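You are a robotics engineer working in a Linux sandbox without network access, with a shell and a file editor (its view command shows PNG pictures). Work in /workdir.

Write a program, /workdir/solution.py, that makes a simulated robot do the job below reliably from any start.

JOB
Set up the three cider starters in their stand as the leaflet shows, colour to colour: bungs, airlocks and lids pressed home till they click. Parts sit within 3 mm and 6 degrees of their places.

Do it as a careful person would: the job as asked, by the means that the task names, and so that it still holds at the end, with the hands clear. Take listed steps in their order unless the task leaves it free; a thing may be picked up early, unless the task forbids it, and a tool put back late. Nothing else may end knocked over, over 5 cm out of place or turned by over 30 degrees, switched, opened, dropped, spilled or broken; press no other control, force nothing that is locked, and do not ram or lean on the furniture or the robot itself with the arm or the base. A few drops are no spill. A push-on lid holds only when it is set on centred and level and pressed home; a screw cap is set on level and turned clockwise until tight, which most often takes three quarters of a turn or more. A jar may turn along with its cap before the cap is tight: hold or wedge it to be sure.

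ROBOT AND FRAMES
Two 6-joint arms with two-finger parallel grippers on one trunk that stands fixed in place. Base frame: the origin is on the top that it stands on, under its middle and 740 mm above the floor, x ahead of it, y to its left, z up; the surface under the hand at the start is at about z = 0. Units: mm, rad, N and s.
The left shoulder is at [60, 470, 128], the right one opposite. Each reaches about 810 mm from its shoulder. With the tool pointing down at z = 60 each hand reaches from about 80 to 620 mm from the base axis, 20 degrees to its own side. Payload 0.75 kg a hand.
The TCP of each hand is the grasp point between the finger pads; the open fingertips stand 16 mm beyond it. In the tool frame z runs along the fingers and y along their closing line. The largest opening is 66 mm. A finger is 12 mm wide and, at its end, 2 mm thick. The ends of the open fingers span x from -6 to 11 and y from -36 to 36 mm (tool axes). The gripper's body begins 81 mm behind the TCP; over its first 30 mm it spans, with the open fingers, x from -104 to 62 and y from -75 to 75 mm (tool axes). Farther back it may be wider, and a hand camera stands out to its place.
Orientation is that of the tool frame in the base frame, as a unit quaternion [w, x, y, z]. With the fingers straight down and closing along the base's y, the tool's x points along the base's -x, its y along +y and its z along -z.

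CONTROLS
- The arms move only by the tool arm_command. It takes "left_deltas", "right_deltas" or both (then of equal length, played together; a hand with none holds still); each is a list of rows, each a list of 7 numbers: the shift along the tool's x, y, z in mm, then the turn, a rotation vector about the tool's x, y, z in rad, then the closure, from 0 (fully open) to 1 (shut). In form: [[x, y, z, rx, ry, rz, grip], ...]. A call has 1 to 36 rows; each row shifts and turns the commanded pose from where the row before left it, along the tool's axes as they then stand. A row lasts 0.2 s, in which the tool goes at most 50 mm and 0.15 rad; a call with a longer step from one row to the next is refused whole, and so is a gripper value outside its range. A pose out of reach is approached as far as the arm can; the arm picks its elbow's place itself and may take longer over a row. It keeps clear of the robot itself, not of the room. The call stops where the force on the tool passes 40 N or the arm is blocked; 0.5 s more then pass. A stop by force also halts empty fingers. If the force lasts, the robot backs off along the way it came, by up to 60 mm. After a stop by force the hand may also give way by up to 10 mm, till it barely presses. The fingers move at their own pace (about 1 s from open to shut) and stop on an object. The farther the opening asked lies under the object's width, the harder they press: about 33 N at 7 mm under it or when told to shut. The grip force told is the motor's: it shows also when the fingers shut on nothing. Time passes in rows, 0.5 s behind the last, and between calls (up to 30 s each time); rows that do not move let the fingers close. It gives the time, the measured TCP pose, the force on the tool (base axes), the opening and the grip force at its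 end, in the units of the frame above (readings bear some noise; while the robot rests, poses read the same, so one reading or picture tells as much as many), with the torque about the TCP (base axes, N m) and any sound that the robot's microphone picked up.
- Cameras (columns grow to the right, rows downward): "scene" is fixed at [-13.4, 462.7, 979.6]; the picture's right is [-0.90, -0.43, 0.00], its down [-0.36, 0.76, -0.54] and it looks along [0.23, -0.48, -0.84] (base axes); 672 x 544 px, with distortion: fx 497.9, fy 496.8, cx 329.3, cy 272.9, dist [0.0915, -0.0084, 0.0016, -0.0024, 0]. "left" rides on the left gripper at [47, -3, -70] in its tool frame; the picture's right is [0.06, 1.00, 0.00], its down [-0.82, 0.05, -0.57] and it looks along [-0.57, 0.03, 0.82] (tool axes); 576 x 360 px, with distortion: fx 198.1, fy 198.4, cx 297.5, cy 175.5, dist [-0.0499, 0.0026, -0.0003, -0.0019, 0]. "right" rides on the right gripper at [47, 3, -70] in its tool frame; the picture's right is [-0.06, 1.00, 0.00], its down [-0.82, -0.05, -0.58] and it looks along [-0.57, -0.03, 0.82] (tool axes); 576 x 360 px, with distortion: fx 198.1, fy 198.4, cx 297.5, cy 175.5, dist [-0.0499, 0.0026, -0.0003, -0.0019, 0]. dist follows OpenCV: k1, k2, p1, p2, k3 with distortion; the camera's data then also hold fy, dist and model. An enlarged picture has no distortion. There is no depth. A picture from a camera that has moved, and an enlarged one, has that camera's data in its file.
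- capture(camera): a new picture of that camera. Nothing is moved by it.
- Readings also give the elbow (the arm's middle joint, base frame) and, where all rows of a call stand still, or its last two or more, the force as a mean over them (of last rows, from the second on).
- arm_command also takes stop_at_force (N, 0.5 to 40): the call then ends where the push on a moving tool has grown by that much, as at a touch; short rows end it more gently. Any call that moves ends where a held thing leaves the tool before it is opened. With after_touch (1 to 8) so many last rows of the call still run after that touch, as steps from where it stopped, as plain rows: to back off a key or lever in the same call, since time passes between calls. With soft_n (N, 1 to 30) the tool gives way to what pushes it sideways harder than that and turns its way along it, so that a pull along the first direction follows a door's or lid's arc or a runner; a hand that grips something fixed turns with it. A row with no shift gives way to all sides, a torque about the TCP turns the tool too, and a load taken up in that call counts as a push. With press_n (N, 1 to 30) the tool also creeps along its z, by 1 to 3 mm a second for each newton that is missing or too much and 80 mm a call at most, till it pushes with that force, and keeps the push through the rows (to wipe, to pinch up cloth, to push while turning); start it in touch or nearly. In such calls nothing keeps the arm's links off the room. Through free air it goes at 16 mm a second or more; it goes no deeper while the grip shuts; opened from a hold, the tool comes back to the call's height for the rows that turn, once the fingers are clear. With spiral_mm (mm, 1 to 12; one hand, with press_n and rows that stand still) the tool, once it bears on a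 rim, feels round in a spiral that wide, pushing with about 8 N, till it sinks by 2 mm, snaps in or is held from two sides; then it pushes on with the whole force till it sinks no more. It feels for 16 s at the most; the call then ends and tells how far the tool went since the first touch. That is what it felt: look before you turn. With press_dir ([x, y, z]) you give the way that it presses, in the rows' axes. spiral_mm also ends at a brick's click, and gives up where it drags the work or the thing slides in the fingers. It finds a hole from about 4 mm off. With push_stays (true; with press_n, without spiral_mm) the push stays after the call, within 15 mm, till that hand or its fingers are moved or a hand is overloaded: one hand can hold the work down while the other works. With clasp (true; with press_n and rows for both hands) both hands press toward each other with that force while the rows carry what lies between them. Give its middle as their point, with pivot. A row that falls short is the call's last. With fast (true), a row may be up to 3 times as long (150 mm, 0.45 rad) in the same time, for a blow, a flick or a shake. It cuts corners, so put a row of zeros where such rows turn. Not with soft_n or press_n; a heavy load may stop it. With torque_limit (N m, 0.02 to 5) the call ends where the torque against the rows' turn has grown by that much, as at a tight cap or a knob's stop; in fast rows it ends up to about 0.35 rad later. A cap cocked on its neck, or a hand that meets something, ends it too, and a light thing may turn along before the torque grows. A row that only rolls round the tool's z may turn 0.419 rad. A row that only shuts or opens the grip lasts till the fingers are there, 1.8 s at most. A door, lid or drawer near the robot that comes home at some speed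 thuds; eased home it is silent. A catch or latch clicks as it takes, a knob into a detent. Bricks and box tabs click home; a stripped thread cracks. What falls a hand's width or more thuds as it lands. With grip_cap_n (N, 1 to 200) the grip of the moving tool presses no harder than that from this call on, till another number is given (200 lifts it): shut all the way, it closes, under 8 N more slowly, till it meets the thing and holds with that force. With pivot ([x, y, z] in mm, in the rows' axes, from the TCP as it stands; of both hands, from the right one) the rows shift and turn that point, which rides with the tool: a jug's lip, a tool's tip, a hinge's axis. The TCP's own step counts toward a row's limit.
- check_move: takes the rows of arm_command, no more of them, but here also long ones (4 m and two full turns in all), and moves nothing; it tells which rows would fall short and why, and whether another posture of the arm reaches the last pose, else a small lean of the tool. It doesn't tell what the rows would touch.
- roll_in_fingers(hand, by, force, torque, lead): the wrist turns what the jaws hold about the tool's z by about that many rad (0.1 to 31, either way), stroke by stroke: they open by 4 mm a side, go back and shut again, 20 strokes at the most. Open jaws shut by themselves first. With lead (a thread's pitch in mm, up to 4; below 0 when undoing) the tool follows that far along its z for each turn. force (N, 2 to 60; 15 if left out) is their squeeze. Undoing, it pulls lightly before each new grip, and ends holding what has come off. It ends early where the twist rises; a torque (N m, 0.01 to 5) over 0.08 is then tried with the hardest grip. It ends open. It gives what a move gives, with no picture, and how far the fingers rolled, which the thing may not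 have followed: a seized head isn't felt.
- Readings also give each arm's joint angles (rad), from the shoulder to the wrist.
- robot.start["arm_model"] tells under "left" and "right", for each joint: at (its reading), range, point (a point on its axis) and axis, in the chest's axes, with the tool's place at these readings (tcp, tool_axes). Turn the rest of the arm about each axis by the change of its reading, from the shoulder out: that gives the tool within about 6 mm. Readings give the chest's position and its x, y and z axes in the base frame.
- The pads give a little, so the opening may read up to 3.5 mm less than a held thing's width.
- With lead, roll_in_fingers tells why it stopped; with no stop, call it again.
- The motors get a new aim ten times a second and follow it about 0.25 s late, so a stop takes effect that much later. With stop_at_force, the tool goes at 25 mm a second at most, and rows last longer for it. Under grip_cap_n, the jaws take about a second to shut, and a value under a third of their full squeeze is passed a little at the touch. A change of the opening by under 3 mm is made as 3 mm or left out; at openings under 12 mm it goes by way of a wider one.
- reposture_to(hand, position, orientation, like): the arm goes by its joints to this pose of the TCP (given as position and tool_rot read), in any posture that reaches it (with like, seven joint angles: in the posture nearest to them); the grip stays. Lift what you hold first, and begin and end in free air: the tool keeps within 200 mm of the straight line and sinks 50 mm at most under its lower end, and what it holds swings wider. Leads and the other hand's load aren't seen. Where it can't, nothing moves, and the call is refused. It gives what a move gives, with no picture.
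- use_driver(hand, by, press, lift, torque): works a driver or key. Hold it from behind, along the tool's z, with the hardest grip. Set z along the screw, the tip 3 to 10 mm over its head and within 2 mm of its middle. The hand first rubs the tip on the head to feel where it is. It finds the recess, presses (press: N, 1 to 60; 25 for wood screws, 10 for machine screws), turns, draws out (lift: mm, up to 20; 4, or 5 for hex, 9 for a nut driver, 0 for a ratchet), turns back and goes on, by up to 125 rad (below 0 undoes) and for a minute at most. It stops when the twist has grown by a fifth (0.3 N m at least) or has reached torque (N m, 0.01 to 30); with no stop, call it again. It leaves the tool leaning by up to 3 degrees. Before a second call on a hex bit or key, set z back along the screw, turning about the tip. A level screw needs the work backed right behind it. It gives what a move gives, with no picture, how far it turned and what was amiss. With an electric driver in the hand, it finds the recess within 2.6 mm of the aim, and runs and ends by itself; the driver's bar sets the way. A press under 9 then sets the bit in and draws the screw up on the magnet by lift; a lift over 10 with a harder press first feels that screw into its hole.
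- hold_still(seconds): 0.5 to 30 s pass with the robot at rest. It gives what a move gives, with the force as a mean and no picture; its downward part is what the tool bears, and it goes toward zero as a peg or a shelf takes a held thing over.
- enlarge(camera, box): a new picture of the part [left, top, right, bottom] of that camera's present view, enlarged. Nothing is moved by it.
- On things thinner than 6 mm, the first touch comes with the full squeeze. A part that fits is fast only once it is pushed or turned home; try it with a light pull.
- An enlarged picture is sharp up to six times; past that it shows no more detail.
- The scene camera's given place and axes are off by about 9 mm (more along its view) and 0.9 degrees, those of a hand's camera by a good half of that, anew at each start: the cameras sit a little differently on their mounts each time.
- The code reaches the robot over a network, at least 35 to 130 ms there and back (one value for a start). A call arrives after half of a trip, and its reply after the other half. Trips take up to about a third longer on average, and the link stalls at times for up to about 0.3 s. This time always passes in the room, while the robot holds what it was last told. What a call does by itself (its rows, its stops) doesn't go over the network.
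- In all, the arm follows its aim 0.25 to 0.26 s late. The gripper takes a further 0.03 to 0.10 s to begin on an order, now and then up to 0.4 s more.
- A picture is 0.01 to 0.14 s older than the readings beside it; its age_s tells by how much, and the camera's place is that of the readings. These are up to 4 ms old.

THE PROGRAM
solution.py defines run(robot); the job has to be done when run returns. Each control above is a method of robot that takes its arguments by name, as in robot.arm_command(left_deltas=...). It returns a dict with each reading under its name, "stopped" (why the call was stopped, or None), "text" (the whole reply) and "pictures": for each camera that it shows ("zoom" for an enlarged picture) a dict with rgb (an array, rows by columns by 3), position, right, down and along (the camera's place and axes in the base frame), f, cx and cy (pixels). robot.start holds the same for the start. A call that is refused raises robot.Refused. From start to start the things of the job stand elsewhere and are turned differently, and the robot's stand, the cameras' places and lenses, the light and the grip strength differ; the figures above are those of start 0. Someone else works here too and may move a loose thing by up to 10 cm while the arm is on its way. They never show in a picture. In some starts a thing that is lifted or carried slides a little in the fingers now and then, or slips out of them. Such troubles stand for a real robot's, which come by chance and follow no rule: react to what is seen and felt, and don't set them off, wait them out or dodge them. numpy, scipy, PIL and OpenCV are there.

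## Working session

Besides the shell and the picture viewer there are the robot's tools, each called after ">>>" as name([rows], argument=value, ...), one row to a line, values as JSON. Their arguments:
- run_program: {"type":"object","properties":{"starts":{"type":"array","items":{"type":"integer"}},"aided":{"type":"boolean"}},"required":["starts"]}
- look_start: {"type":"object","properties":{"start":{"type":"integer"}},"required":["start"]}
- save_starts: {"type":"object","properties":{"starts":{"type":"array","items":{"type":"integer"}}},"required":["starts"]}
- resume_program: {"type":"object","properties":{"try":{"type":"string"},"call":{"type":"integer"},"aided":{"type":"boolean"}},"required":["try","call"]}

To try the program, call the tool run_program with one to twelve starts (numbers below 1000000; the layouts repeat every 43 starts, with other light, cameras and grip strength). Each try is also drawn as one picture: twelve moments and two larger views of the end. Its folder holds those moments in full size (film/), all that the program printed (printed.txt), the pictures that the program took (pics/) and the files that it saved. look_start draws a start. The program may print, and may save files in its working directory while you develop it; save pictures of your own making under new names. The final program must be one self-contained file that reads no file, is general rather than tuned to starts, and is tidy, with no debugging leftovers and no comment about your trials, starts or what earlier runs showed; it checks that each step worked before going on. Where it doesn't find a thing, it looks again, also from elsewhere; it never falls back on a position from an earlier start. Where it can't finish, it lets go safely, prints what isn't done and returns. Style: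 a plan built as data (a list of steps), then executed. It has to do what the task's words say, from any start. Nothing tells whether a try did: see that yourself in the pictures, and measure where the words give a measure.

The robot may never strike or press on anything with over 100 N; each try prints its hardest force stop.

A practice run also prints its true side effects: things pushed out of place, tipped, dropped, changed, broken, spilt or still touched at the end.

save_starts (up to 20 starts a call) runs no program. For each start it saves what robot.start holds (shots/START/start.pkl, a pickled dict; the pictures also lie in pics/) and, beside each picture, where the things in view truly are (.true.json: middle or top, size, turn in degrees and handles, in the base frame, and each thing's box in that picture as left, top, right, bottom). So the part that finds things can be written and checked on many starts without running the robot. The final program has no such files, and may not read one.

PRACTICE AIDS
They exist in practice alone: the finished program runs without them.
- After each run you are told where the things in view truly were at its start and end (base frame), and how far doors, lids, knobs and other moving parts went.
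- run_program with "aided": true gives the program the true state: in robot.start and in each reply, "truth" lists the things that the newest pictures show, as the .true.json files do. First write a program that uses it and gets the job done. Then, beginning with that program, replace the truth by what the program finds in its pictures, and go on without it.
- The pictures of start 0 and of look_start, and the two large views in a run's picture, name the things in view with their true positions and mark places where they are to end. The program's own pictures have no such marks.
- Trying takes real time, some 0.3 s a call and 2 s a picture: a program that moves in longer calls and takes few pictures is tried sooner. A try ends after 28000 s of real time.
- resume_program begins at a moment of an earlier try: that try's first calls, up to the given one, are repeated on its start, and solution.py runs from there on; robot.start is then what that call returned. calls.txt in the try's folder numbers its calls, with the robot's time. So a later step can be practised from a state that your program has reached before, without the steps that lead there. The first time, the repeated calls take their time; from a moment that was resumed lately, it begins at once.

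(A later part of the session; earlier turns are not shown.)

```bash
cd /workdir && cat src/10_base.py src/40_arm.py
```

```text
"""Sets up the three cider starters in their stand, in the leaflet's order.

The hand cameras find the things by their colour and outline.  The same
sightings calibrate both arms.  Each step of PLAN fetches one part, by way of
the table if one arm cannot do it alone, fits it and checks that it is home.
Units are mm, rad and N, in the base frame unless said otherwise.
"""
from contextlib import contextmanager, suppress
from dataclasses import dataclass, replace
from functools import cache
from itertools import permutations

import cv2
import numpy as np
from scipy.sparse.csgraph import dijkstra
from scipy.spatial.transform import Rotation

COLOURS = ("yellow", "green", "red")
KINDS = ("bottle", "bung", "airlock", "bell", "lid")
HANDS = ("left", "right")
X, Y, Z = np.eye(3)
DOWN = np.diag([-1.0, 1.0, -1.0])


@dataclass
class Fitting:
    """How a kind of part goes into a starter."""
    height: float      # of its middle above the table, once it is home
    entry: float       # this far above its place it first meets what takes it
    let_go: float      # this far above its place it is let go
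    ease: float = 2    # how hard it is pushed on its way in
    push: float = 0    # and how hard, at the most, before it is let go


FITTINGS = {
    "bottle": Fitting(height=69, entry=24, let_go=-3),
    "bung": Fitting(height=131, entry=12, let_go=1),
    "airlock": Fitting(height=157, entry=20, let_go=1, push=14),
    "bell": Fitting(height=165, entry=42, let_go=29, ease=0),
    "lid": Fitting(height=189, entry=6.5, let_go=1),
}
PLAN = [
    ("survey",),
    ("make_room",),
    ("fit_all", "bottle"),
    ("fit_all", "bung"),
    ("fit_all", "airlock"),
    ("fit_all", "bell"),
    ("fit_all", "lid"),
]


class Trouble(Exception):
    """A move or a check did not turn out as planned."""


# ---------------------------------------------------------------- geometry

def rot(vector):
    vector = np.asarray(vector, float)
    return Rotation.from_rotvec(vector.reshape(-1, 3)).as_matrix().reshape(vector.shape[:-1] + (3, 3))


def rotvec(matrix):
    return Rotation.from_matrix(matrix).as_rotvec()


def norm(v):
    return np.linalg.norm(v, axis=-1)


def unit(v):
    return v / np.maximum(norm(v), 1e-12)[..., None]


def ramp(value, low, high):
    return np.clip((value - low) / (high - low), 0, 1)


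def wrap(angle):
    return (angle + np.pi) % (2 * np.pi) - np.pi


def skew(v):
    return np.array([[0, -v[2], v[1]], [v[2], 0, -v[0]], [-v[1], v[0], 0]])


def swing(a, b):
    """The shortest turn, as a rotation vector, from direction a to direction b."""
    cross = np.cross(a, b)
    return unit(cross) * np.arctan2(norm(cross), a @ b)


def heading(yaw):
    return np.array([np.cos(yaw), np.sin(yaw), 0.0])


def grid(*axes):
    return np.stack(np.meshgrid(*axes, indexing="ij"), -1).reshape(-1, len(axes)).astype(float)


def frame(position=(0, 0, 0), rotation=np.eye(3)):
    """Poses as 4 x 4 matrices."""
    position, rotation = np.asarray(position, float), np.asarray(rotation, float)
    pose = np.zeros(np.broadcast_shapes(position.shape[:-1], rotation.shape[:-2]) + (4, 4))
    pose[..., :3, :3], pose[..., :3, 3], pose[..., 3, 3] = rotation, position, 1
    return pose


def inverse(pose):
    return np.linalg.inv(pose)


def place(pose, points):
    return points @ np.swapaxes(pose[..., :3, :3], -1, -2) + pose[..., None, :3, 3]


def origin(pose):
    return pose[..., :3, 3]


def axis(pose):
    return pose[..., :3, 2]


def tilt(pose):
    return np.arccos(np.clip(pose[..., 2, 2], -1, 1))


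def nudge(pose, shift=(0, 0, 0), turn=(0, 0, 0)):
    """The pose shifted, and turned about its own origin, along the outer axes."""
    return frame(origin(pose) + shift, rot(turn) @ pose[..., :3, :3])


def gap(a, b):
    """The shift and the turn that lead from pose a to pose b."""
    return np.r_[origin(b) - origin(a), rotvec(b[:3, :3] @ a[:3, :3].T)]


def hand_pose(yaw, lean=0.0):
    """Fingers down, or leaning towards the heading yaw; the camera is on the near side."""
    return rot(np.multiply.outer(yaw, Z)) @ rot(np.multiply.outer(lean, -Y)) @ DOWN


# -------------------------------------------------------------------- arms

class Arm:
    """One arm: its readings, its calibration and its moves.  `pose` is where the hand truly is."""

    # Expected size of the errors that calibration finds: the arm's base (shift, turn), five joint
    # offsets, four joints' sag, two link lengths and the camera's mount (shift, turn).
    ERROR_SPREAD = np.r_[[6, 6, 3], np.radians([0.4, 0.4, 1.5]), np.radians([1, 1, 3, 3, 3]),
                         np.radians([0.15] * 4), [0.7, 0.7], [6, 6, 6], np.radians([0.7] * 3)]
    STIFFNESS = np.array([43, 265, 227, 10.4, 37, 10.4]) * 1000
    PUSHES = (0, 3.5, 7, 10.5, 14, 17.5, 21, 25, 30, 36)
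    MAX_ROWS = 36

    def __init__(self, robot, name):
        self.robot, self.name = robot, name
        self.side = 1 if name == "left" else -1
        self.chain = Chain(robot.start["arm_model"][name], np.array(robot.start["chest position"]))
        self.errors = np.zeros(len(self.ERROR_SPREAD))
        self.closure = 0.0
        self.grip, self.held, self.in_hand = None, None, None
        self.clicked = False
        self.lead = np.zeros(6)
        self.take(robot.start)
        self.wide = View(robot.start["pictures"][name])
        self.mount = inverse(self.pose) @ self.wide.pose

    def take(self, reply):
        """Keeps the readings of a reply."""
        w, x, y, z = reply[self.name + "_tool_rot"]
        reading = frame(reply[self.name + "_position"], Rotation.from_quat([x, y, z, w]).as_matrix())
        q = self.chain.angles(reply[self.name + "_joint angles"])
        for _ in range(2):
            slope = self.chain.jacobian(q) * np.array([10] * 3 + [1500] * 3)[:, None]
            miss = gap(self.chain.pose(q), reading) * np.array([10] * 3 + [1500] * 3)
            q = q + np.linalg.solve(slope.T @ slope + np.eye(6) * 500 ** 2, slope.T @ miss)
        self.q = q
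        self.opening = reply[self.name + "_gripper_width"]

    def true_pose(self, q, errors=None):
        """Where the hand is at these joint readings."""
        e = self.errors if errors is None else errors
        pose, axes, points = self.chain.links(q)
        levers = np.cross(axes, origin(pose)[..., None, :] - points)[..., 1:5, 2] / 300
        slip = np.zeros(np.broadcast_shapes(np.shape(q), e[..., :6].shape))
        slip[..., 1:] += e[..., 6:11]
        slip[..., 1:5] += e[..., 11:15] * levers
        pose, _, points = self.chain.links(q + slip)
        stretch = (unit(np.diff(points[..., 1:4, :], axis=-2)) * e[..., 15:17, None]).sum(-2)
        tilt = frame(self.chain.shoulder + e[..., :3], rot(e[..., 3:6]))
        return tilt @ frame(stretch - self.chain.shoulder) @ pose

    def camera_in_hand(self, errors=None):
        e = self.errors if errors is None else errors
        return frame(origin(self.mount) + e[..., 17:20], rot(e[..., 20:23]) @ self.mount[:3, :3])

    def camera_pose(self, q, errors=None):
        return self.true_pose(q, errors) @ self.camera_in_hand(errors)

    @property
    def pose(self):
        return self.true_pose(self.q)

    def joints(self, pose, flipped=False):
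        """The joint readings at which the hand truly has these poses; NaN where out of reach."""
        e = self.errors
        base = frame(self.chain.shoulder + e[:3], rot(e[3:6])) @ frame(-self.chain.shoulder)
        return self.chain.solve(inverse(base) @ pose, flipped) - np.r_[0, e[6:11]]

    def exact_joints(self, pose, near):
        """The joint readings for one pose, in the posture of the readings `near`."""
        q = np.array(near)
        weights = np.array([1] * 3 + [150] * 3)
        for _ in range(6):
            slope = self.chain.jacobian(q) * weights[:, None]
            miss = gap(self.true_pose(q), pose) * weights
            q = q + np.clip(np.linalg.solve(slope.T @ slope + np.eye(6) * 25, slope.T @ miss), -0.3, 0.3)
        return q

    def call(self, control, **arguments):
        try:
            return getattr(self.robot, control)(**arguments)
        except self.robot.Refused as refusal:
            raise Trouble(refusal) from None

    def command(self, rows, **options):
        reply = self.call("arm_command", **{self.name + "_deltas": np.asarray(rows, float).tolist()}, **options)
        self.take(reply)
        self.clicked |= any(sound in str(reply.get("heard")) for sound in ("snap", "click"))
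        return reply

    def softness(self, q):
        """How far each joint sags, and how far it trails its command before it moves."""
        reach = norm((origin(self.chain.pose(q)) - self.chain.shoulder)[..., :2])[..., None] / 1000
        shoulder = np.eye(6)[1] * reach
        return (np.array([0, 0, 7, 0, 0, 0]) + 39 * shoulder) / 1000, (np.array([3, 7, 5, 1.5, 2, 2]) + 22 * shoulder) / 1000

    def give(self, q):
        """How far the hand gives way to each newton of a vertical push."""
        slope = self.chain.jacobian(q)
        return norm((slope[..., :3, :] * slope[..., 2:3, :] / self.STIFFNESS).sum(-1))

    def steps(self, path):
        """The shifts and turns, along the tool's axes, that lead from one set of joint angles to the next."""
        poses = self.chain.pose(path)
        steps = inverse(poses[:-1]) @ poses[1:]
        return np.c_[origin(steps), rotvec(steps[:, :3, :3])]

    def strides(self, path):
        """How many rows each of those steps takes at the top speed."""
        steps = self.steps(path)
        return np.maximum(norm(steps[:, :3]) / 32, norm(steps[:, 3:]) / 0.1)

    def follow(self, goals, pace=1.0, push=None):
        """Turns the joints evenly to each goal in turn; `pace` is the share of the top speed.

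        The command leads each joint by its stiction and, in touch with something, by what a downward `push` takes."""
        start, (sag, stiction) = self.q, self.softness(self.q)
        lead = np.clip(self.lead, -stiction, stiction)
        load, wanted = self.lead - lead, -(push or 0) * self.chain.jacobian(start)[2] / self.STIFFNESS
        aims = [start + self.lead - sag]
        for goal in goals:
            lead = np.where(abs(goal - start) > 0.0008, np.sign(goal - start) * self.softness(goal)[1], lead)
            ends = [q + lead + extra - self.softness(q)[0] for q, extra in ((start, load), (goal, wanted))]
            count = max(12 * self.strides(np.linspace(*ends, 13)).max(), abs(goal - start).max() / 0.13)
            first, *others = np.linspace(*ends, int(count / pace) + 2)[1:]
            aims += [*np.linspace(aims[-1], first, int(self.strides([aims[-1], first])[0] / 1.3) + 2)[1:], *others]
            start, load = goal, wanted
        rows = np.c_[self.steps(aims), np.full(len(aims) - 1, self.closure)]
        for part in np.array_split(rows, -(-len(rows) // self.MAX_ROWS)):
            reply = self.command(part)
            if reply["stopped"] or any("out of reach" in key for key in reply):
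                self.lead = np.zeros(6)
                raise Trouble((reply["stopped"] or "the %s arm cannot get there" % self.name).split(";")[0])
        self.lead = lead if push is None else start + lead + load - self.q

    def go(self, poses, pace=0.3, push=None):
        """Moves the hand through poses nearby."""
        self.follow([self.exact_joints(pose, self.q) for pose in poses], pace, push)

    def glide(self, pose, pace=0.5):
        """Moves the hand along a straight line."""
        way = gap(self.pose, pose)
        shares = np.linspace(0, 1, int(norm(way[:3]) / 40) + 2)[1:, None]
        self.go(nudge(self.pose, way[:3] * shares, way[3:] * shares), pace)

    def descend(self, pose, heights):
        """Comes straight down towards a pose by way of these heights, and makes up for each miss."""
        for height in heights:
            self.glide(nudge(pose, height * Z), 0.4)
        for most in (20, 8, 8, 8):
            miss = origin(pose) + heights[-1] * Z - origin(self.pose)
            if norm(miss[:2]) < 1.0 and abs(miss[2]) < 1.5:
                break
            if miss[2] < -most:
                raise Trouble("something is in the way of the %s hand" % self.name)
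            self.go([nudge(self.pose, 0.8 * miss)])

    def sink(self, pose, step, push=0.0):
        """Goes a step down the vertical through a pose, against whatever is there.  Gives the height left."""
        miss = 0.6 * gap(self.pose, pose)
        self.go([nudge(self.pose, np.r_[miss[:2], -step], miss[3:])], 0.3, push)
        return self.pose[2, 3] - pose[2, 3]

    def lower(self, pose, height, push):
        """Sinks towards a height above a pose until it is there or something bears the hand.  Gives the height left."""
        left = self.pose[2, 3] - pose[2, 3]
        for _ in range(12):
            before, left = left, self.sink(pose, np.clip(left - height, 1, 6), push)
            if left < height + 0.7 or before - left < 0.7:
                break
        return left

    def push_home(self, pose, hardest):
        """Pushes down harder and harder until a click is heard or the robot stops the push."""
        with suppress(Trouble):
            for push in self.PUSHES:
                if not self.clicked and push <= hardest:
                    self.sink(pose, np.clip(self.pose[2, 3] - pose[2, 3], 1, 1 if push else 6), push)

    def rise(self):
        self.glide(nudge(self.pose, HOVER * Z))
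        self.wait()

    def relax(self):
        self.follow([self.q], 0.5, 0.0)

    def wait(self, **options):
        self.command([[0] * 6 + [self.closure]], **options)

    def set_opening(self, opening, squeeze=200):
        self.closure = float(np.clip(1 - opening / 66, 0, 1))
        self.wait(grip_cap_n=squeeze)

    def look(self, box=None):
        """A picture from the hand's camera, whole or enlarged."""
        if box is None:
            view = self.wide = View(self.call("capture", camera=self.name)["pictures"][self.name])
        else:
            view = View(self.call("enlarge", camera=self.name, box=[int(b) for b in box])["pictures"]["zoom"], self.wide.light)
        view.arm, view.q, view.pose = self, self.q, self.camera_pose(self.q)
        return view

    def zoom(self, points, lenient=True):
        """An enlarged picture that holds the given points; the fingers are masked."""
        wide = self.wide
        pixels = wide.project(place(wide.pose @ inverse(self.camera_pose(self.q)), points))
        half = np.clip((np.ptp(pixels, axis=0) / 2 / wide.size).max() + 0.04, 0.12, 0.5) * wide.size
        middle = np.clip((pixels.min(0) + pixels.max(0)) / 2, half, wide.size - half)
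        view = self.look(np.r_[middle - half, middle + half])
        view.lenient = lenient
        view.ink["blocked"][:] = 0
        view.block([Edge(finger[finger[:, 2] > -40, :3]) for finger in np.split(finger_balls(self.opening), 2)], self.pose)
        return view

    def grips(self):
        return -8 < self.opening - self.grip.width < 3

    def hold(self, thing, pose):
        """Notes that a thing is between the fingers, at this pose in the hand."""
        along = axis(pose)
        across = unit(np.cross(Y + X / 1000, along))
        self.held, self.in_hand = thing, frame(origin(pose), np.c_[across, np.cross(along, across), along])

    def aim(self, pose):
        """The hand's pose that brings the held thing to a pose with the least turn."""
        now = self.pose @ self.in_hand
        return frame(origin(pose), rot(swing(axis(now), axis(pose))) @ now[:3, :3]) @ inverse(self.in_hand)
```

```bash
cd /workdir && cat src/70_world.py src/60_room.py
```

```text
# ------------------------------------------------------------------- world

@dataclass(eq=False)
class Thing:
    kind: str
    colour: str = None
    pose: np.ndarray = None   # where it was last seen
    lost: bool = True
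    fell: bool = False        # so it may rest in any way
    starter: str = None       # the colour of the starter in which it sits
    doubted: bool = False     # the last look did not find it there
    presses: int = 0
    clicked: bool = False
    home: bool = False

    def __str__(self):
        return self.kind if self.colour in (None, "white") else "%s %s" % (self.colour, self.kind)

    def found(self, pose):
        self.pose, self.lost = pose, False

    def askew(self):
        return abs(np.degrees(tilt(self.pose)) - RESTS[self.kind][0][0]) > 30


def resting(kind, pose):
    """The nearest pose in which a thing of this kind rests on the table."""
    degrees, z = min(RESTS[kind], key=lambda rest: abs(rest[0] - np.degrees(tilt(pose))))
    along = axis(pose) if 0 < degrees < 180 else pose[:3, 0]
    return frame([pose[0, 3], pose[1, 3], z], rot(np.arctan2(along[1], along[0]) * Z) @ rot(np.radians(degrees) * Y))


def apart(a, b):
    """How far two poses are apart, seen from above."""
    return norm((origin(a) - origin(b))[:2])


def clusters(found, radius):
    """Groups finds (score, view, fit) by place, the best supported group first."""
    while found:
        spots = np.array([origin(fit.pose)[:2] for _, _, fit in found])
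        near = norm(spots[:, None] - spots) < radius
        weights = np.array([score for score, _, _ in found]) ** 6
        members = near[np.argmax(near @ weights)]
        yield sorted((f for f, member in zip(found, members) if member), key=lambda f: -f[0])
        found = [f for f, member in zip(found, members) if not member]


class World:
    """What is known of the things and the room, and the looking that finds it out."""

    # Hand poses, for the left arm and mirrored for the right one: bearing and distance from the
    # shoulder, height, and the hand's yaw, lean and sideways tip.
    PARK = (0.2, 250, 250, 0, 0, 0)
    SURVEY = [(0.4, 280, 230, -0.6, -0.4, -0.2), (0.3, 250, 290, -1.5, 0.4, -0.2), (0.5, 420, 280, -1.3, 0.4, 0),
              (1.6, 290, 230, -2.1, -0.2, -0.2), (1.1, 440, 280, -1.2, -0.6, -0.2), (0.8, 480, 260, 2.1, -0.5, 0.2),
              (0.8, 410, 280, 1.7, -0.5, -0.1), (0.15, 250, 270, 1.1, 0.3, 0), (0.3, 260, 260, 0.7, -0.3, 0)]
    SCATTER = (0.3, 50, 15, 0.6, 0.15, 0.1)
    WALL_HEIGHT = 290
    FINGER_BOX = (168, 90, 428, 252)
    ON_TABLE = np.r_[100, 100, 0.1, 1e-3, 1e-3, 0.5]

    def __init__(self, robot):
        self.arms = [Arm(robot, name) for name in HANDS]
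        self.fixtures = self.stand, self.holder, self.leaflet = [Thing("stand"), Thing("holder"), Thing("leaflet")]
        self.parts = [Thing(kind, "white" if kind == "bell" else colour) for kind in KINDS for colour in COLOURS]
        self.body = [("mast", frame())] + [("base", frame(arm.chain.shoulder * [1, 1, 0])) for arm in self.arms]
        self.walls = np.array([660.0, 600.0, -560.0])
        self.sightings = []
        self.feet = {}
        self.imagined = []
        self.mishaps = []
        self.random = np.random.default_rng(0)

    def other(self, arm):
        return self.arms[self.arms.index(arm) - 1]

    @staticmethod
    def station(arm, bearing, reach, height, yaw, lean, tip):
        s = -arm.side
        pose = frame(arm.chain.shoulder * [1, 1, 0] + reach * heading(s * bearing) + height * Z,
                     hand_pose(s * (bearing + yaw), lean) @ rot(s * tip * X))
        return arm.joints(pose)

    # The first look round

    def first_survey(self):
        views = []
        for arm in self.arms:
            self.visit(arm, self.PARK)
        for scatter in (0, 0.3):
            for arm in [arm for arm in self.arms if not self.calibrated(arm)]:
                views += self.look_round(arm, self.scattered(scatter))
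            self.first_calibration(views)
            if all(self.calibrated(arm) for arm in self.arms):
                break
        self.find_walls(views)
        for thing in self.fixtures:
            self.find_fixture(views, thing)
        self.find_bottles(views)
        self.find_small_parts(views)

    def scattered(self, scatter):
        return self.SURVEY + scatter * self.random.normal(size=np.shape(self.SURVEY)) * self.SCATTER

    def look_round(self, arm, spots):
        fingers = 0
        for spot in spots:
            self.visit(arm, spot)
            yield arm.look()
            if fingers < 2:
                fingers += self.see_fingers(arm)
        self.visit(arm, self.PARK)

    def calibrated(self, arm):
        agreeing = [s.in_hand for s in self.sightings if s.arm is arm and s.error < 4]
        return any(agreeing) and len(agreeing) >= 12

    def visit(self, arm, spot):
        with suppress(Trouble):
            arm.follow([self.station(arm, *spot)])
        arm.wait()

    def see_fingers(self, arm):
        """Finds the open fingers in the hand's own picture, which tells where its camera sits."""
        view = arm.look(self.FINGER_BOX)
        view.pose = arm.camera_in_hand()
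        edges = finger_edges(arm.opening)
        guess = best_shift([view], edges, None, frame(), grid(span(-18, 18, 1.5), span(-18, 18, 1.5), span(-16, 16, 8)), 4)
        fit = fit_shape([view], edges, None, guess, [5, 5, 8, 0.02, 0.02, 0.03], (12, 8, 5, 3, 2))
        if fit.support > 0.85:
            self.sightings.append(Sighting(view, Landmark(frame(), np.r_[[0.1] * 3, [1e-3] * 3], False), fit, True))
        return fit.support > 0.85

    def first_calibration(self, views):
        """Calibrates the arms on the small parts: first roughly on the coloured ones, then on all."""
        fingers = [s for s in self.sightings if s.in_hand]
        for doubt, radius, limits in (((8, 0.05), 90, (60, 40, 25, 15, 10, 7, 5, 4, 3)), ((2, 0.015), 15, (6, 4, 3, 3))):
            self.sightings = list(fingers)
            found = [(kind, colour, (score, view, fit)) for view in views for score, kind, colour, fit in small_parts(view, doubt)
                     if score > 0.7 and (kind != "bell" or radius < 50)]
            for key in dict.fromkeys(f[:2] for f in found):
                for group in list(clusters([f[2] for f in found if f[:2] == key], radius))[:3 if key[0] == "bell" else 1]:
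                    landmark = Landmark(resting(key[0], group[0][2].pose), self.ON_TABLE)
                    self.sightings += [Sighting(view, landmark, fit) for _, view, fit in group]
            calibrate(self.arms, self.sightings, limits)
            for view in views:
                view.pose = view.arm.camera_pose(view.q)

    def find_walls(self, views):
        table = cv2.blur(top_view(views, ["table"], 0)["table"], (5, 5))
        xs, ys = TABLE
        ahead = np.percentile(table[:, abs(ys) < 560], 75, axis=1) < 0.6
        beside = np.percentile(table[(xs > 200) & (xs < 620)], 60, axis=0) < 0.6
        self.walls = np.array([min(xs[ahead & (xs > 600)], default=xs[-1]), min(ys[beside & (ys > 540)], default=ys[-1]),
                               max(ys[beside & (ys < -540)], default=ys[0])])

    def find_fixture(self, views, thing):
        """Looks for the stand, the holder or the leaflet anywhere in the views."""
        score, pose = match(views, *PATTERNS[thing.kind])
        if score > PATTERN_SCORES[thing.kind]:
            thing.found(resting(thing.kind, pose))
            if thing is self.stand:
                fit = fit_shape(facing(views, thing.pose), OUTLINES["stand"], None, thing.pose, [5, 5, 0.1, 1e-3, 1e-3, 0.05])
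                self.move_stand(fit.pose)

    def missing(self, kind, colour):
        return next((thing for thing in self.parts if thing.lost and (thing.kind, thing.colour) == (kind, colour)), None)

    def find_bottles(self, views):
        for _, colour, pose in bottles(views):
            thing = self.missing("bottle", colour)
            if thing and not self.taken("bottle", pose):
                thing.found(pose)

    def find_small_parts(self, views):
        seen = [(kind, colour, (score, view, fit)) for view in views for score, kind, colour, fit in small_parts(view) if score > 0.55]
        groups = [(sum(f[0] ** 6 for f in group), key, group) for key in dict.fromkeys(f[:2] for f in seen)
                  for group in clusters([f[2] for f in seen if f[:2] == key], 15)]
        for weight, (kind, colour), group in sorted(groups, key=lambda g: -g[0]):
            thing, pose = self.missing(kind, colour), resting(kind, group[0][2].pose)
            if thing and weight > 0.08 and not self.taken(kind, pose):
                thing.found(resting(kind, fit_shape([f[1] for f in group], OUTLINES[kind], colour, pose, self.ON_TABLE, (3, 2)).pose))

    # Keeping track of things

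    def standing(self):
        """The things that have a place and are not in a hand."""
        return [t for t in self.fixtures + self.parts if t.pose is not None and all(t is not arm.held for arm in self.arms)]

    def taken(self, kind, pose):
        """Whether something is known to be where a thing seems to be."""
        others = [t for t in self.standing() if not t.lost and t is not self.leaflet]
        return any(distance(t.kind, t.pose, origin(pose)) < (20 if kind == "bottle" else 5) for t in others)

    def notice_moves(self, view):
        """Follows the loose small parts that a view shows at new places, and gives them."""
        moved = []
        seen = [(kind, colour, fit) for score, kind, colour, fit in small_parts(view)
                if score > 0.75 and norm(view.local(origin(fit.pose))) < 300]
        for kind, colour, fit in seen:
            gone = [t for t in self.standing() if (t.kind, t.colour) == (kind, colour) and not t.starter and not t.fell
                    and apart(t.pose, fit.pose) < 130 and all(apart(t.pose, other.pose) > 12 for _, _, other in seen)]
            if gone and not self.taken(kind, fit.pose):
                moved.append(min(gone, key=lambda t: apart(t.pose, fit.pose)))
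                moved[-1].found(resting(kind, fit.pose))
        return moved

    def lookouts(self, thing):
        """Places from which to look for a lost thing, as (arm, joint readings); those that face its last place come first."""
        found = []
        for arm in self.arms:
            for spot in np.vstack([self.scattered(1) for _ in range(4)]):
                q = self.station(arm, *spot)
                if arm.chain.room(q) > 0.1 and self.clearance(arm, q, 66) > 25:
                    cost = self.random.random() * (1 + 150 * len(self.mishaps))
                    if thing.pose is not None:
                        local = origin(inverse(arm.camera_pose(q)) @ thing.pose)
                        cost += norm(local) + 500 * norm(unit(local) - unit(np.array([0, -0.35, 1])))
                    found.append((cost, arm, q))
        return [f[1:] for f in sorted(found, key=lambda f: f[0])[:12]]

    def suspects(self, view, thing):
        """The pixels at which a view shows a lost part's colour and nothing known, the nearest to its last place first."""
        ink = view.ink["juice" if thing.kind == "bottle" else thing.colour].copy()
        for kind, pose in self.obstacles([t for t in self.standing() if t.lost]):
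            ink[cv2.dilate(np.uint8(view.silhouette(bodies(kind), pose)), np.ones((5, 5))) > 0] = 0
        found = [(0 if thing.pose is None else apart(thing.pose, frame(spot)), middle) for _, middle, spot, area in patches(view, ink)
                 if 120 < area < 9000 and TABLE[0][0] < spot[0] < self.walls[0] and self.walls[2] < spot[1] < self.walls[1]]
        return [middle for _, middle in sorted(found, key=lambda f: f[0])[:3]]

    def drop(self, arm):
        """Notes that a part has left the hand: into a starter that was waiting for it, or to somewhere unknown."""
        thing, pose, arm.held = arm.held, arm.pose @ arm.in_hand, None
        for colour in COLOURS:
            waiting = thing.colour in (colour, "white") and len(self.starter(colour)) == KINDS.index(thing.kind)
            if waiting and apart(pose, self.seat(thing.kind, colour)) < 12:
                thing.starter, thing.pose, thing.doubted = colour, self.seat(thing.kind, colour), True
        if not thing.starter:
            thing.pose, thing.lost, thing.fell = resting(thing.kind, pose), True, True

    # The starters

    def move_stand(self, pose):
        self.stand.found(pose)
        for colour, x in SOCKETS.items():
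            self.move_starter(colour, place(pose, np.array([[x, 4, -16]]))[0])

    def move_starter(self, colour, foot):
        self.feet[colour] = foot
        for thing in self.starter(colour):
            thing.pose = self.seat(thing.kind, colour)

    def starter(self, colour):
        """The parts that sit in one socket, from the bottom up."""
        return [thing for thing in self.parts if thing.starter == colour]

    def seat(self, kind, colour):
        return frame(self.feet[colour] + FITTINGS[kind].height * Z)

    def goal(self, kind, colour):
        return nudge(self.seat(kind, colour), FITTINGS[kind].let_go * Z)

    @contextmanager
    def imagine(self, kind, colours):
        """For a while, takes the earlier steps as done, and this one for these colours."""
        self.imagined = [(k, self.seat(k, colour)) for k in KINDS[:KINDS.index(kind) + 1]
                         for colour in (colours if k == kind else COLOURS)]
        yield
        self.imagined = []

    # Clearance

    def obstacles(self, ignore=()):
        found = self.imagined + self.body
        for thing in self.standing():
            if thing is self.leaflet:
                found += [("leaflet", thing.pose @ frame(rotation=rot(LEAFLET_LEAN * Y))), ("prop", thing.pose @ frame(85 * X))]
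            elif thing not in ignore:
                found.append(("lost stand" if thing is self.stand and thing.lost else thing.kind, thing.pose))
        return found

    def room_for(self, points, radii, ignore=()):
        """The least distance of each set of balls from the walls and the things, up to 60 mm."""
        x, y, z = np.moveaxis(points, -1, 0)
        low_walls = np.maximum(np.minimum(self.walls[0] - x, y - self.walls[2]), z - self.WALL_HEIGHT)
        room = np.minimum(np.minimum(low_walls, self.walls[1] - y) + 10, 60.0 + radii)
        for kind, pose in self.obstacles(ignore):
            size = max(norm(np.array(size)) + abs(height) for size, height in SOLIDS[kind])
            near = (abs(x - pose[0, 3]) < size + 70) & (abs(y - pose[1, 3]) < size + 70) & (z < pose[2, 3] + size + 70)
            room[near] = np.minimum(room[near], distance(kind, pose, points[near]))
        return (room - radii).min(-1)

    def clearance(self, arm, q, opening, ignore=()):
        """How clear of the table and the things an arm is at the joint readings q."""
        points, radii = arm_balls(arm, q, opening)
        height = (points[..., 2] - radii).min(-1)
        return np.minimum.reduce([self.room_for(points, radii, ignore), 3.5 * height, height + 5])

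    def body_room(self, arm, q, opening):
        """How clear of the robot's own body an arm is by its uncalibrated readings, which the robot goes by."""
        points, radii = arm_balls(arm, q, opening, 0 * arm.errors)
        return np.min([(distance(kind, pose, points) - radii).min(-1) for kind, pose in self.body], 0)

    def travel_room(self, arm, q):
        """How clear an arm and its load are, also of the other arm; below zero where a bottle would tip."""
        room = self.clearance(arm, q, arm.opening)
        other = self.other(arm)
        (points, radii), (far, sizes) = ((p[..., -len(HAND_BALLS) - 7::2, :], r[-len(HAND_BALLS) - 7::2])
                                         for p, r in (arm_balls(arm, q, 0), arm_balls(other, other.q, 0)))
        room = np.minimum(room, (norm(points[..., None, :] - far) - radii[:, None] - sizes).min((-1, -2)) - 60)
        if arm.held:
            pose = arm.true_pose(q) @ arm.in_hand
            points = place(pose, surface(arm.held.kind))
            room = np.minimum.reduce([room, self.room_for(points, 0), points[..., 2].min(-1)])
            if arm.held.kind == "bottle":
                room[tilt(pose) > max(0.25, 1.2 * tilt(arm.pose @ arm.in_hand))] = -100
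        return room

    def misgivings(self, arm, q):
        """A cost for joint readings near those of a try that went wrong."""
        return sum(2 * ramp(-abs(q - at).max(-1), -0.6, -0.2) for who, at in self.mishaps if who is arm)


# --------------------------------------------------------------- clearance

def balls(points, radius):
    return np.c_[points, np.full(len(points), radius)]


def finger_balls(opening):
    z = np.array([16, 9, 1, -9, -20, -33, -47, -61, -75])
    back, front, thick = (np.interp(-z, [-16, 20, 60], v) for v in ([-2.3, -15.2, -20], [7.7, 15, 20], [1.5, 17.6, 32]))
    points = np.vstack([np.c_[x, y + opening / 2, z] for x, y in
                        ((back, 0 * z), (front, 0 * z), (back, thick / 3), (front, thick), ((back + front) / 2, thick))])
    return balls(np.r_[points, points * [1, -1, 1]], 0)


# The hand's body and camera, and the forearm and upper arm by their share of the link: balls with a margin.
HAND_BALLS = np.vstack([
    balls(grid([-17, 17], span(-66, 66, 22), [-94]), 17),
    balls(grid([48], [-9, 9], [-70, -90]), 19),
    balls(grid([-82, -55], [-12, 12], [-113, -130]), 26),
    balls(grid([-15, 15], [-15, 15], [-115, -140]), 30),
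    balls(grid([0], [0], [-170, -200]), 40),
])
# Solids of each kind: (half sizes of a box, or radius and half height of a cylinder; height of the middle).
SOLIDS = {
    "stand": [((150, 48, 16), 0)], "lost stand": [((250, 150, 16), 0)], "holder": [((85, 22, 13), 0)],
    "bottle": [((28, 44), -17), ((23, 4), 31), ((17, 13), 48)],
    "bung": [((16.5, 7), 6), ((11.7, 6), -7)], "airlock": [((17, 23), 10), ((4, 10), -23)],
    "bell": [((11, 17), 0)], "lid": [((20.5, 5.5), 0)],
    "mast": [((56, 40), 40), ((38, 600), 600)], "base": [((112, 10), 10), ((76, 50), 50), ((90, 45), 140)],
    "leaflet": [((3, 212, 145), 143)], "prop": [((60, 212, 60), 60)],
}


def surface(kind):
    """Points on a part's surface, in its own frame."""
    profile = [(size[0], z + h) for size, z in SOLIDS[kind] for h in np.linspace(-size[1], size[1], 2 + int(size[1] / 15))]
    return rings(*profile)[::4]


def bodies(kind):
    """The outlines of a thing's solids."""
    return [Edge(z * Z + (grid(*np.outer(size, [-1, 1])) if len(size) == 3 else rings((size[0], -size[1]), size))) for size, z in SOLIDS[kind]]


def distance(kind, pose, points):
    """The distance of points from a thing's surface; below zero inside."""
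    local, least = (points - origin(pose)) @ pose[:3, :3], np.inf
    for size, z in SOLIDS[kind]:
        flat = abs(local - z * Z)
        over = (flat if len(size) == 3 else np.stack([norm(flat[..., :2]), flat[..., 2]], -1)) - size
        least = np.minimum(least, norm(np.maximum(over, 0)) + np.minimum(over.max(-1), 0))
    return least


def arm_balls(arm, q, opening, errors=None):
    """Balls (x, y, z, radius) that cover an arm at the joint readings q."""
    pose = arm.true_pose(q, errors)
    elbow, wrist = np.moveaxis(arm.chain.links(q)[2][..., 2:4, None, :], -3, 0)
    share = np.linspace(0, 1, 7)[:, None]
    hand = np.vstack([finger_balls(opening), HAND_BALLS])
    points = np.concatenate([place(pose, hand[:, :3]), elbow + share * (wrist - elbow)], -2)
    return points, np.r_[hand[:, 3], [50] * len(share)]
```

```bash
cd /workdir && cat src/80_plan.py
```

```text
# ---------------------------------------------------------------- planning

@dataclass
class Grip:
    """How the fingers meet a part."""
    hands: np.ndarray      # the hand's poses in the part's frame, one for each of SPINS
    lean: float            # degrees between the fingers and the part's axis
    cost: float            # of working at a starter with this lean
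    width: float           # of the part between the fingers
    opening: float         # of the fingers as they come and go
    squeeze: float         # with none, the fingertips rest on the part's top


def grips(leans, width, opening, squeeze, height, depth, lowest=-np.inf, roll=0):
    """A grip for each lean.  The fingers meet the part at `height` along its axis, `depth` beyond the TCP;
    their tips stay above the height `lowest`."""
    found = []
    for lean, cost in leans.items():
        turn = hand_pose(SPINS, np.radians(lean)) @ rot(roll * Z)
        touch = (2.5 + (0 if squeeze else 5) * np.sign(lean)) * X + depth * Z
        poses = frame(height * Z - turn @ touch, turn)
        tips = place(poses, np.array([[-2.3, 0, 16], [7.7, 0, 16]]))[..., 2].min()
        found.append(Grip(nudge(poses, max(lowest - tips, 0) * Z), lean, cost, width, opening, squeeze))
    return found


SPINS = np.radians(span(0, 345, 15))
UPRIGHT = {12: 0, 0: 0.2, 25: 0.6, -12: 0.8, -25: 2, 38: np.inf}
STEEP = {12: 0, 0: 0.2, 25: 0.3, -12: 0.8, 38: 1, -25: 1.5, 50: 3, 60: 5}
SIDEWAYS = {55: 0, 65: 0.3, 78: 0.8, 90: 1.5, 30: 0, 12: 0} | dict.fromkeys((105, 120, -60, -75, -90, -105, -120), 20)
TURNING = dict.fromkeys((45, -45, 90, -90, 135, -135), np.inf)
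GRIPS = {
    "bottle": grips(UPRIGHT, 34, 52, 200, height=57, depth=3, lowest=41),
    "bung": grips(STEEP, 33, 49, 10, height=7, depth=9, lowest=1),
    "airlock": grips(SIDEWAYS, 33.6, 50, 200, height=2, depth=5, lowest=-12),
    "bell": grips(STEEP, 22, 38, 10, height=13, depth=11, lowest=7),
    "lid": grips(STEEP, 41, 57, 10, height=1, depth=11, lowest=-3.3),
}
# For a part that has fallen over and has to be turned on the table first.
TURNS = {
    "bottle": grips(TURNING | {55: np.inf}, 56, 66, 200, height=0, depth=4),
    "bung": grips(TURNING, 33, 49, 10, height=6, depth=9),
    "airlock": grips(TURNING, 33.6, 50, 200, height=10, depth=5),
    "bell": grips(TURNING, 22, 38, 10, height=0, depth=9),
    "lid": grips(TURNING, 41, 57, 10, height=0, depth=11),
}
# For a part that lies too close to something else: a narrower opening, or the airlock's cup by its ends.
SPARES = {kind: [[replace(grip, opening=grip.width + 8) for grip in GRIPS[kind]]] for kind in KINDS}
SPARES["airlock"].append(grips({90: np.inf, -90: np.inf}, 46, 60, 12, height=10, depth=24, roll=np.pi / 2))
PRESSES = {
    "bung": grips(STEEP, 0, 18, 0, height=13, depth=16, lowest=13),
    "airlock": grips(STEEP, 33.6, 50, 200, height=22, depth=5, lowest=-12),
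    "lid": grips(STEEP, 0, 20, 0, height=5.5, depth=16, lowest=5.5),
}
HOVER = 55
RELAY_COST = 2.5


@dataclass
class Way:
    """A way to hold a part at a pose: the hand's pose in the part's frame, and the joint readings above it."""
    cost: float
    arm: Arm
    grip: Grip
    pose: np.ndarray
    hand: np.ndarray
    above: np.ndarray


def arm_ways(world, arm, thing, pose, options):
    """For each of these grips, the best way to hold a thing at a pose; its cost is infinite if there is none."""
    opening = max(grip.opening for grip in options)
    poses = pose @ np.array([grip.hands for grip in options])
    lowest = place(poses, finger_balls(opening)[:, :3])[..., 2].min(-1)
    poses = np.repeat(nudge(poses, np.clip(2 - lowest, 0, 5)[..., None] * Z)[:, :, None], 2, 2)
    slant = abs(poses[..., 2, 1])
    q, above = both = np.stack([arm.joints(nudge(poses, z * Z), np.array([False, True])) for z in (0, HOVER)])
    room, wrist = arm.chain.room(both).min(0), np.nan_to_num(abs(both[..., 4]).min(0))
    good = (room > 0.07) & (wrist > 0.25) & (np.nan_to_num(abs(q - above)).max(-1) < 0.7) & (slant < 0.45) & (origin(poses)[..., 2] > 150 * poses[..., 2, 2])
    cost = np.full(room.shape, np.inf)
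    if good.any():
        clear = world.clearance(arm, np.linspace(q[good], above[good], 3), opening, [thing]).min(0)
        cost[good] = (np.where(clear > 2.5, (np.maximum(8 - clear, 0) / 3) ** 2 - clear / 100, np.inf)
                      + (np.maximum(0.35 - room[good], 0) / 0.2) ** 2 + (np.maximum(0.7 - wrist[good], 0) / 0.4) ** 2
                      + (np.maximum(0.95 - above[good][:, 2], 0) / 0.3) ** 2
                      + abs(q[good]) @ [0, 0, 0, 0.3, 0, 0.1] + 0.3 * (q[good][:, 4] < 0)
                      + 4 * ramp(-world.body_room(arm, q[good], opening), -14, 0)
                      + 6 * slant[good] + 0.5 * arm.give(q[good]) + world.misgivings(arm, above[good]))
    best = [(k, *np.unravel_index(np.argmin(row), row.shape)) for k, row in enumerate(cost)]
    return [Way(cost[at], arm, options[at[0]], pose, inverse(pose) @ poses[at], above[at]) for at in best]


def ways(world, thing, pose, options, arms=None):
    return [way for arm in arms or world.arms for way in arm_ways(world, arm, thing, pose, options)]


def starter_ways(world, thing, pose, options, arms=None):
    return [replace(way, cost=way.cost + way.grip.cost) for way in ways(world, thing, pose, options, arms)]


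def costs(options):
    return np.array([way.cost for way in options])


def cheapest(options, trouble):
    way = min(options, key=lambda way: way.cost, default=None)
    if way is None or way.cost == np.inf:
        raise Trouble(trouble)
    return way


def grips_for(thing):
    return GRIPS[thing.kind] + (TURNS[thing.kind] if thing.askew() else [])


def free_poses(world, thing):
    """Poses on the free table that suit one arm or both: in a part's usual rest, and half way there if it is askew."""
    spots = grid(span(-20, 600, 20), span(-600, 600, 20), [10])
    size = 65 if thing.kind == "bottle" and thing.askew() else 35
    room = world.room_for(spots[:, None] + np.multiply.outer([0, 100], Z), np.array([size, 50]), [thing])
    left, right = (((norm((spots - arm.chain.shoulder)[:, :2]) - 370) / 100) ** 2 for arm in world.arms)
    cramped = np.where(room < 12, np.inf, -np.minimum(room, 30) / 15)
    for reach in [left + right] * 6 + [2 * left, 2 * right] * 4:
        k = np.argmin(reach + cramped)
        if cramped[k] < np.inf:
            yield from (nudge(pose, spots[k] * [1, 1, 0]) for pose in rest_poses(RESTS[thing.kind][:1 + thing.askew()], 6))
        cramped[norm(spots - spots[k]) < 70] = np.inf


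def relays(world, thing, last):
    """Where a part could be put down on its way.  `last` is the cost of each arm and grip at the way's end.

    Gives the poses, the cost of each arm and grip at each pose, and the cost of going on from each."""
    with world.imagine(thing.kind, COLOURS):
        poses = list(free_poses(world, thing))
        table = np.array([costs(ways(world, thing, pose, grips_for(thing))) for pose in poses]).reshape(len(poses), len(last))
    ends = last
    for _ in range(3):
        onward = RELAY_COST + (table + ends).min(1)
        ends = np.minimum(last, (table + onward[:, None]).min(0, initial=np.inf))
    return poses, table, onward


def plan_pick(world, thing, goal, direct):
    """The best way to pick a part up, so as to take it to its goal directly or by way of the table."""
    picks = ways(world, thing, thing.pose, grips_for(thing))
    if costs(picks).min() == np.inf:
        picks = [way for options in SPARES[thing.kind] for way in ways(world, thing, thing.pose, options)]
        return cheapest(picks, "no way to get at the %s" % thing)
    last = costs(starter_ways(world, thing, goal, grips_for(thing)))
    rest = last if direct else last + np.inf
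    if (costs(picks) + rest).min() > costs(picks).min() + last.min() + RELAY_COST + 1:
        _, table, onward = relays(world, thing, last)
        rest = np.minimum(rest, (table + onward[:, None]).min(0, initial=np.inf))
    return cheapest([replace(way, cost=way.cost + cost) for way, cost in zip(picks, rest)], "no way to move the %s" % thing)


def plan_put(world, arm, goal, direct):
    """The best way to put the held part down: at its goal, or on the table on its way there.  With no goal, anywhere."""
    thing = arm.held
    held = [replace(arm.grip, hands=frame(rotation=rot(SPINS[:, None] * Z)) @ inverse(arm.in_hand))]
    options = starter_ways(world, thing, goal, held, [arm]) if direct else []
    last = np.zeros(2 * len(grips_for(thing))) if goal is None else costs(starter_ways(world, thing, goal, grips_for(thing)))
    if costs(options).min(initial=np.inf) > last.min() + RELAY_COST + 1:
        poses, _, onward = relays(world, thing, last)
        with world.imagine(thing.kind, COLOURS):
            for k in np.argsort(onward):
                if onward[k] < costs(options).min(initial=np.inf):
                    options += [replace(way, cost=way.cost + onward[k]) for way in arm_ways(world, arm, thing, poses[k], held)]
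    return cheapest(options, "no way to put the %s down" % thing)


def plan_press(world, thing):
    """The best way to press a part in its starter, or just to look at it there."""
    options = PRESSES.get(thing.kind, GRIPS[thing.kind])
    return cheapest(starter_ways(world, thing, thing.pose if thing.kind in PRESSES else world.goal(thing.kind, thing.starter), options),
                    "no way to get at the %s" % thing)


def plan_order(world, kind):
    """The order of the starters in which no part stands in the way of a later one."""

    @cache
    def cost(colour, before):
        with world.imagine(kind, before):
            return costs(starter_ways(world, None, world.goal(kind, colour), GRIPS[kind])).min(initial=100)

    return min(permutations(COLOURS), key=lambda order: sum(cost(c, frozenset(order[:k])) for k, c in enumerate(order)))


def hemmed_in(world, thing):
    """Whether a part will be hard to get at once the starters have grown."""
    now = costs(ways(world, thing, thing.pose, grips_for(thing))).min(initial=100)
    with world.imagine(thing.kind, COLOURS):
        return costs(ways(world, thing, thing.pose, grips_for(thing))).min() > now + RELAY_COST


def stand_lookout(world, arm, view):
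    """Joint readings nearby from which the stand is seen past the held bottle; None if this view will do."""
    points = np.vstack([points for _, points, *_ in view.contour(CLOSE_UPS["stand"], None, world.stand.pose)])
    shifts = np.r_[[0 * X], grid(span(-90, 90, 30), span(-90, 90, 30), [20])]
    seen = view.sees(view.project(place(world.stand.pose, points) - shifts[:, None])).mean(1)
    if seen[0] < 0.14:
        for shift in shifts[np.argsort(norm(shifts) / 500 - seen)[:20]]:
            q = arm.joints(nudge(arm.pose, shift), arm.q[4] < 0)
            if arm.chain.room(q) > 0.07 and world.travel_room(arm, q[None])[0] > 20:
                return q


def route(world, arm, goal):
    """Joint waypoints to a goal that keep clear of everything, and keep a bottle upright."""
    ends = np.array([arm.q, goal])
    lifted = [arm.joints(nudge(arm.true_pose(q), z * Z), q[4] < 0) for q in ends for z in (30, 70, 120, 180)]
    mixed = np.linspace(*ends, 100) + world.random.normal(size=(100, 6)) * [0.25, 0.3, 0.3, 0.1, 0.3, 0.3]
    spots = np.linspace(*origin(arm.true_pose(ends)), 240) + world.random.uniform([-120, -120, 0], [80, 120, 150], (240, 3))
    level = arm.joints(frame(spots, rot(world.random.uniform(-np.pi, np.pi, (240, 1)) * Z) @ arm.pose[:3, :3]), arm.q[4] < 0)
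    nodes = np.vstack([ends, lifted, world.station(arm, *world.PARK), mixed, level])
    nodes = nodes[(arm.chain.room(nodes) > 0.05) | (np.arange(len(nodes)) < 2)]
    room = world.travel_room(arm, nodes)
    nodes, room = (v[(room > 15) | (np.arange(len(room)) < 2)] for v in (nodes, room))
    lengths = norm((nodes[:, None] - nodes) * [2, 2, 2, 0.7, 1, 0.4]) + 0.3
    checked = set()
    for _ in range(600 if room[1] > 0 else 0):
        _, previous = dijkstra(lengths, indices=0, return_predecessors=True)
        if previous[1] < 0:
            break
        way = [1]
        while way[0]:
            way.insert(0, previous[way[0]])
        for a, b in zip(way, way[1:]):
            if (a, b) not in checked:
                path = np.linspace(nodes[a], nodes[b], int(lengths[a, b] * 14) + 3)
                run = np.r_[0, np.cumsum(norm(np.diff(origin(arm.chain.pose(path)), axis=0)))]
                needed = np.minimum(np.minimum(room[a] + 0.1 * run, room[b] + 0.1 * (run[-1] - run)), 22) - 2
                if (world.travel_room(arm, path) < needed).any():
                    lengths[a, b] = lengths[b, a] = np.inf
                    break
                checked.add((a, b))
        else:
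            return nodes[way[1:]]
    raise Trouble("no clear way for the %s arm" % arm.name)
```

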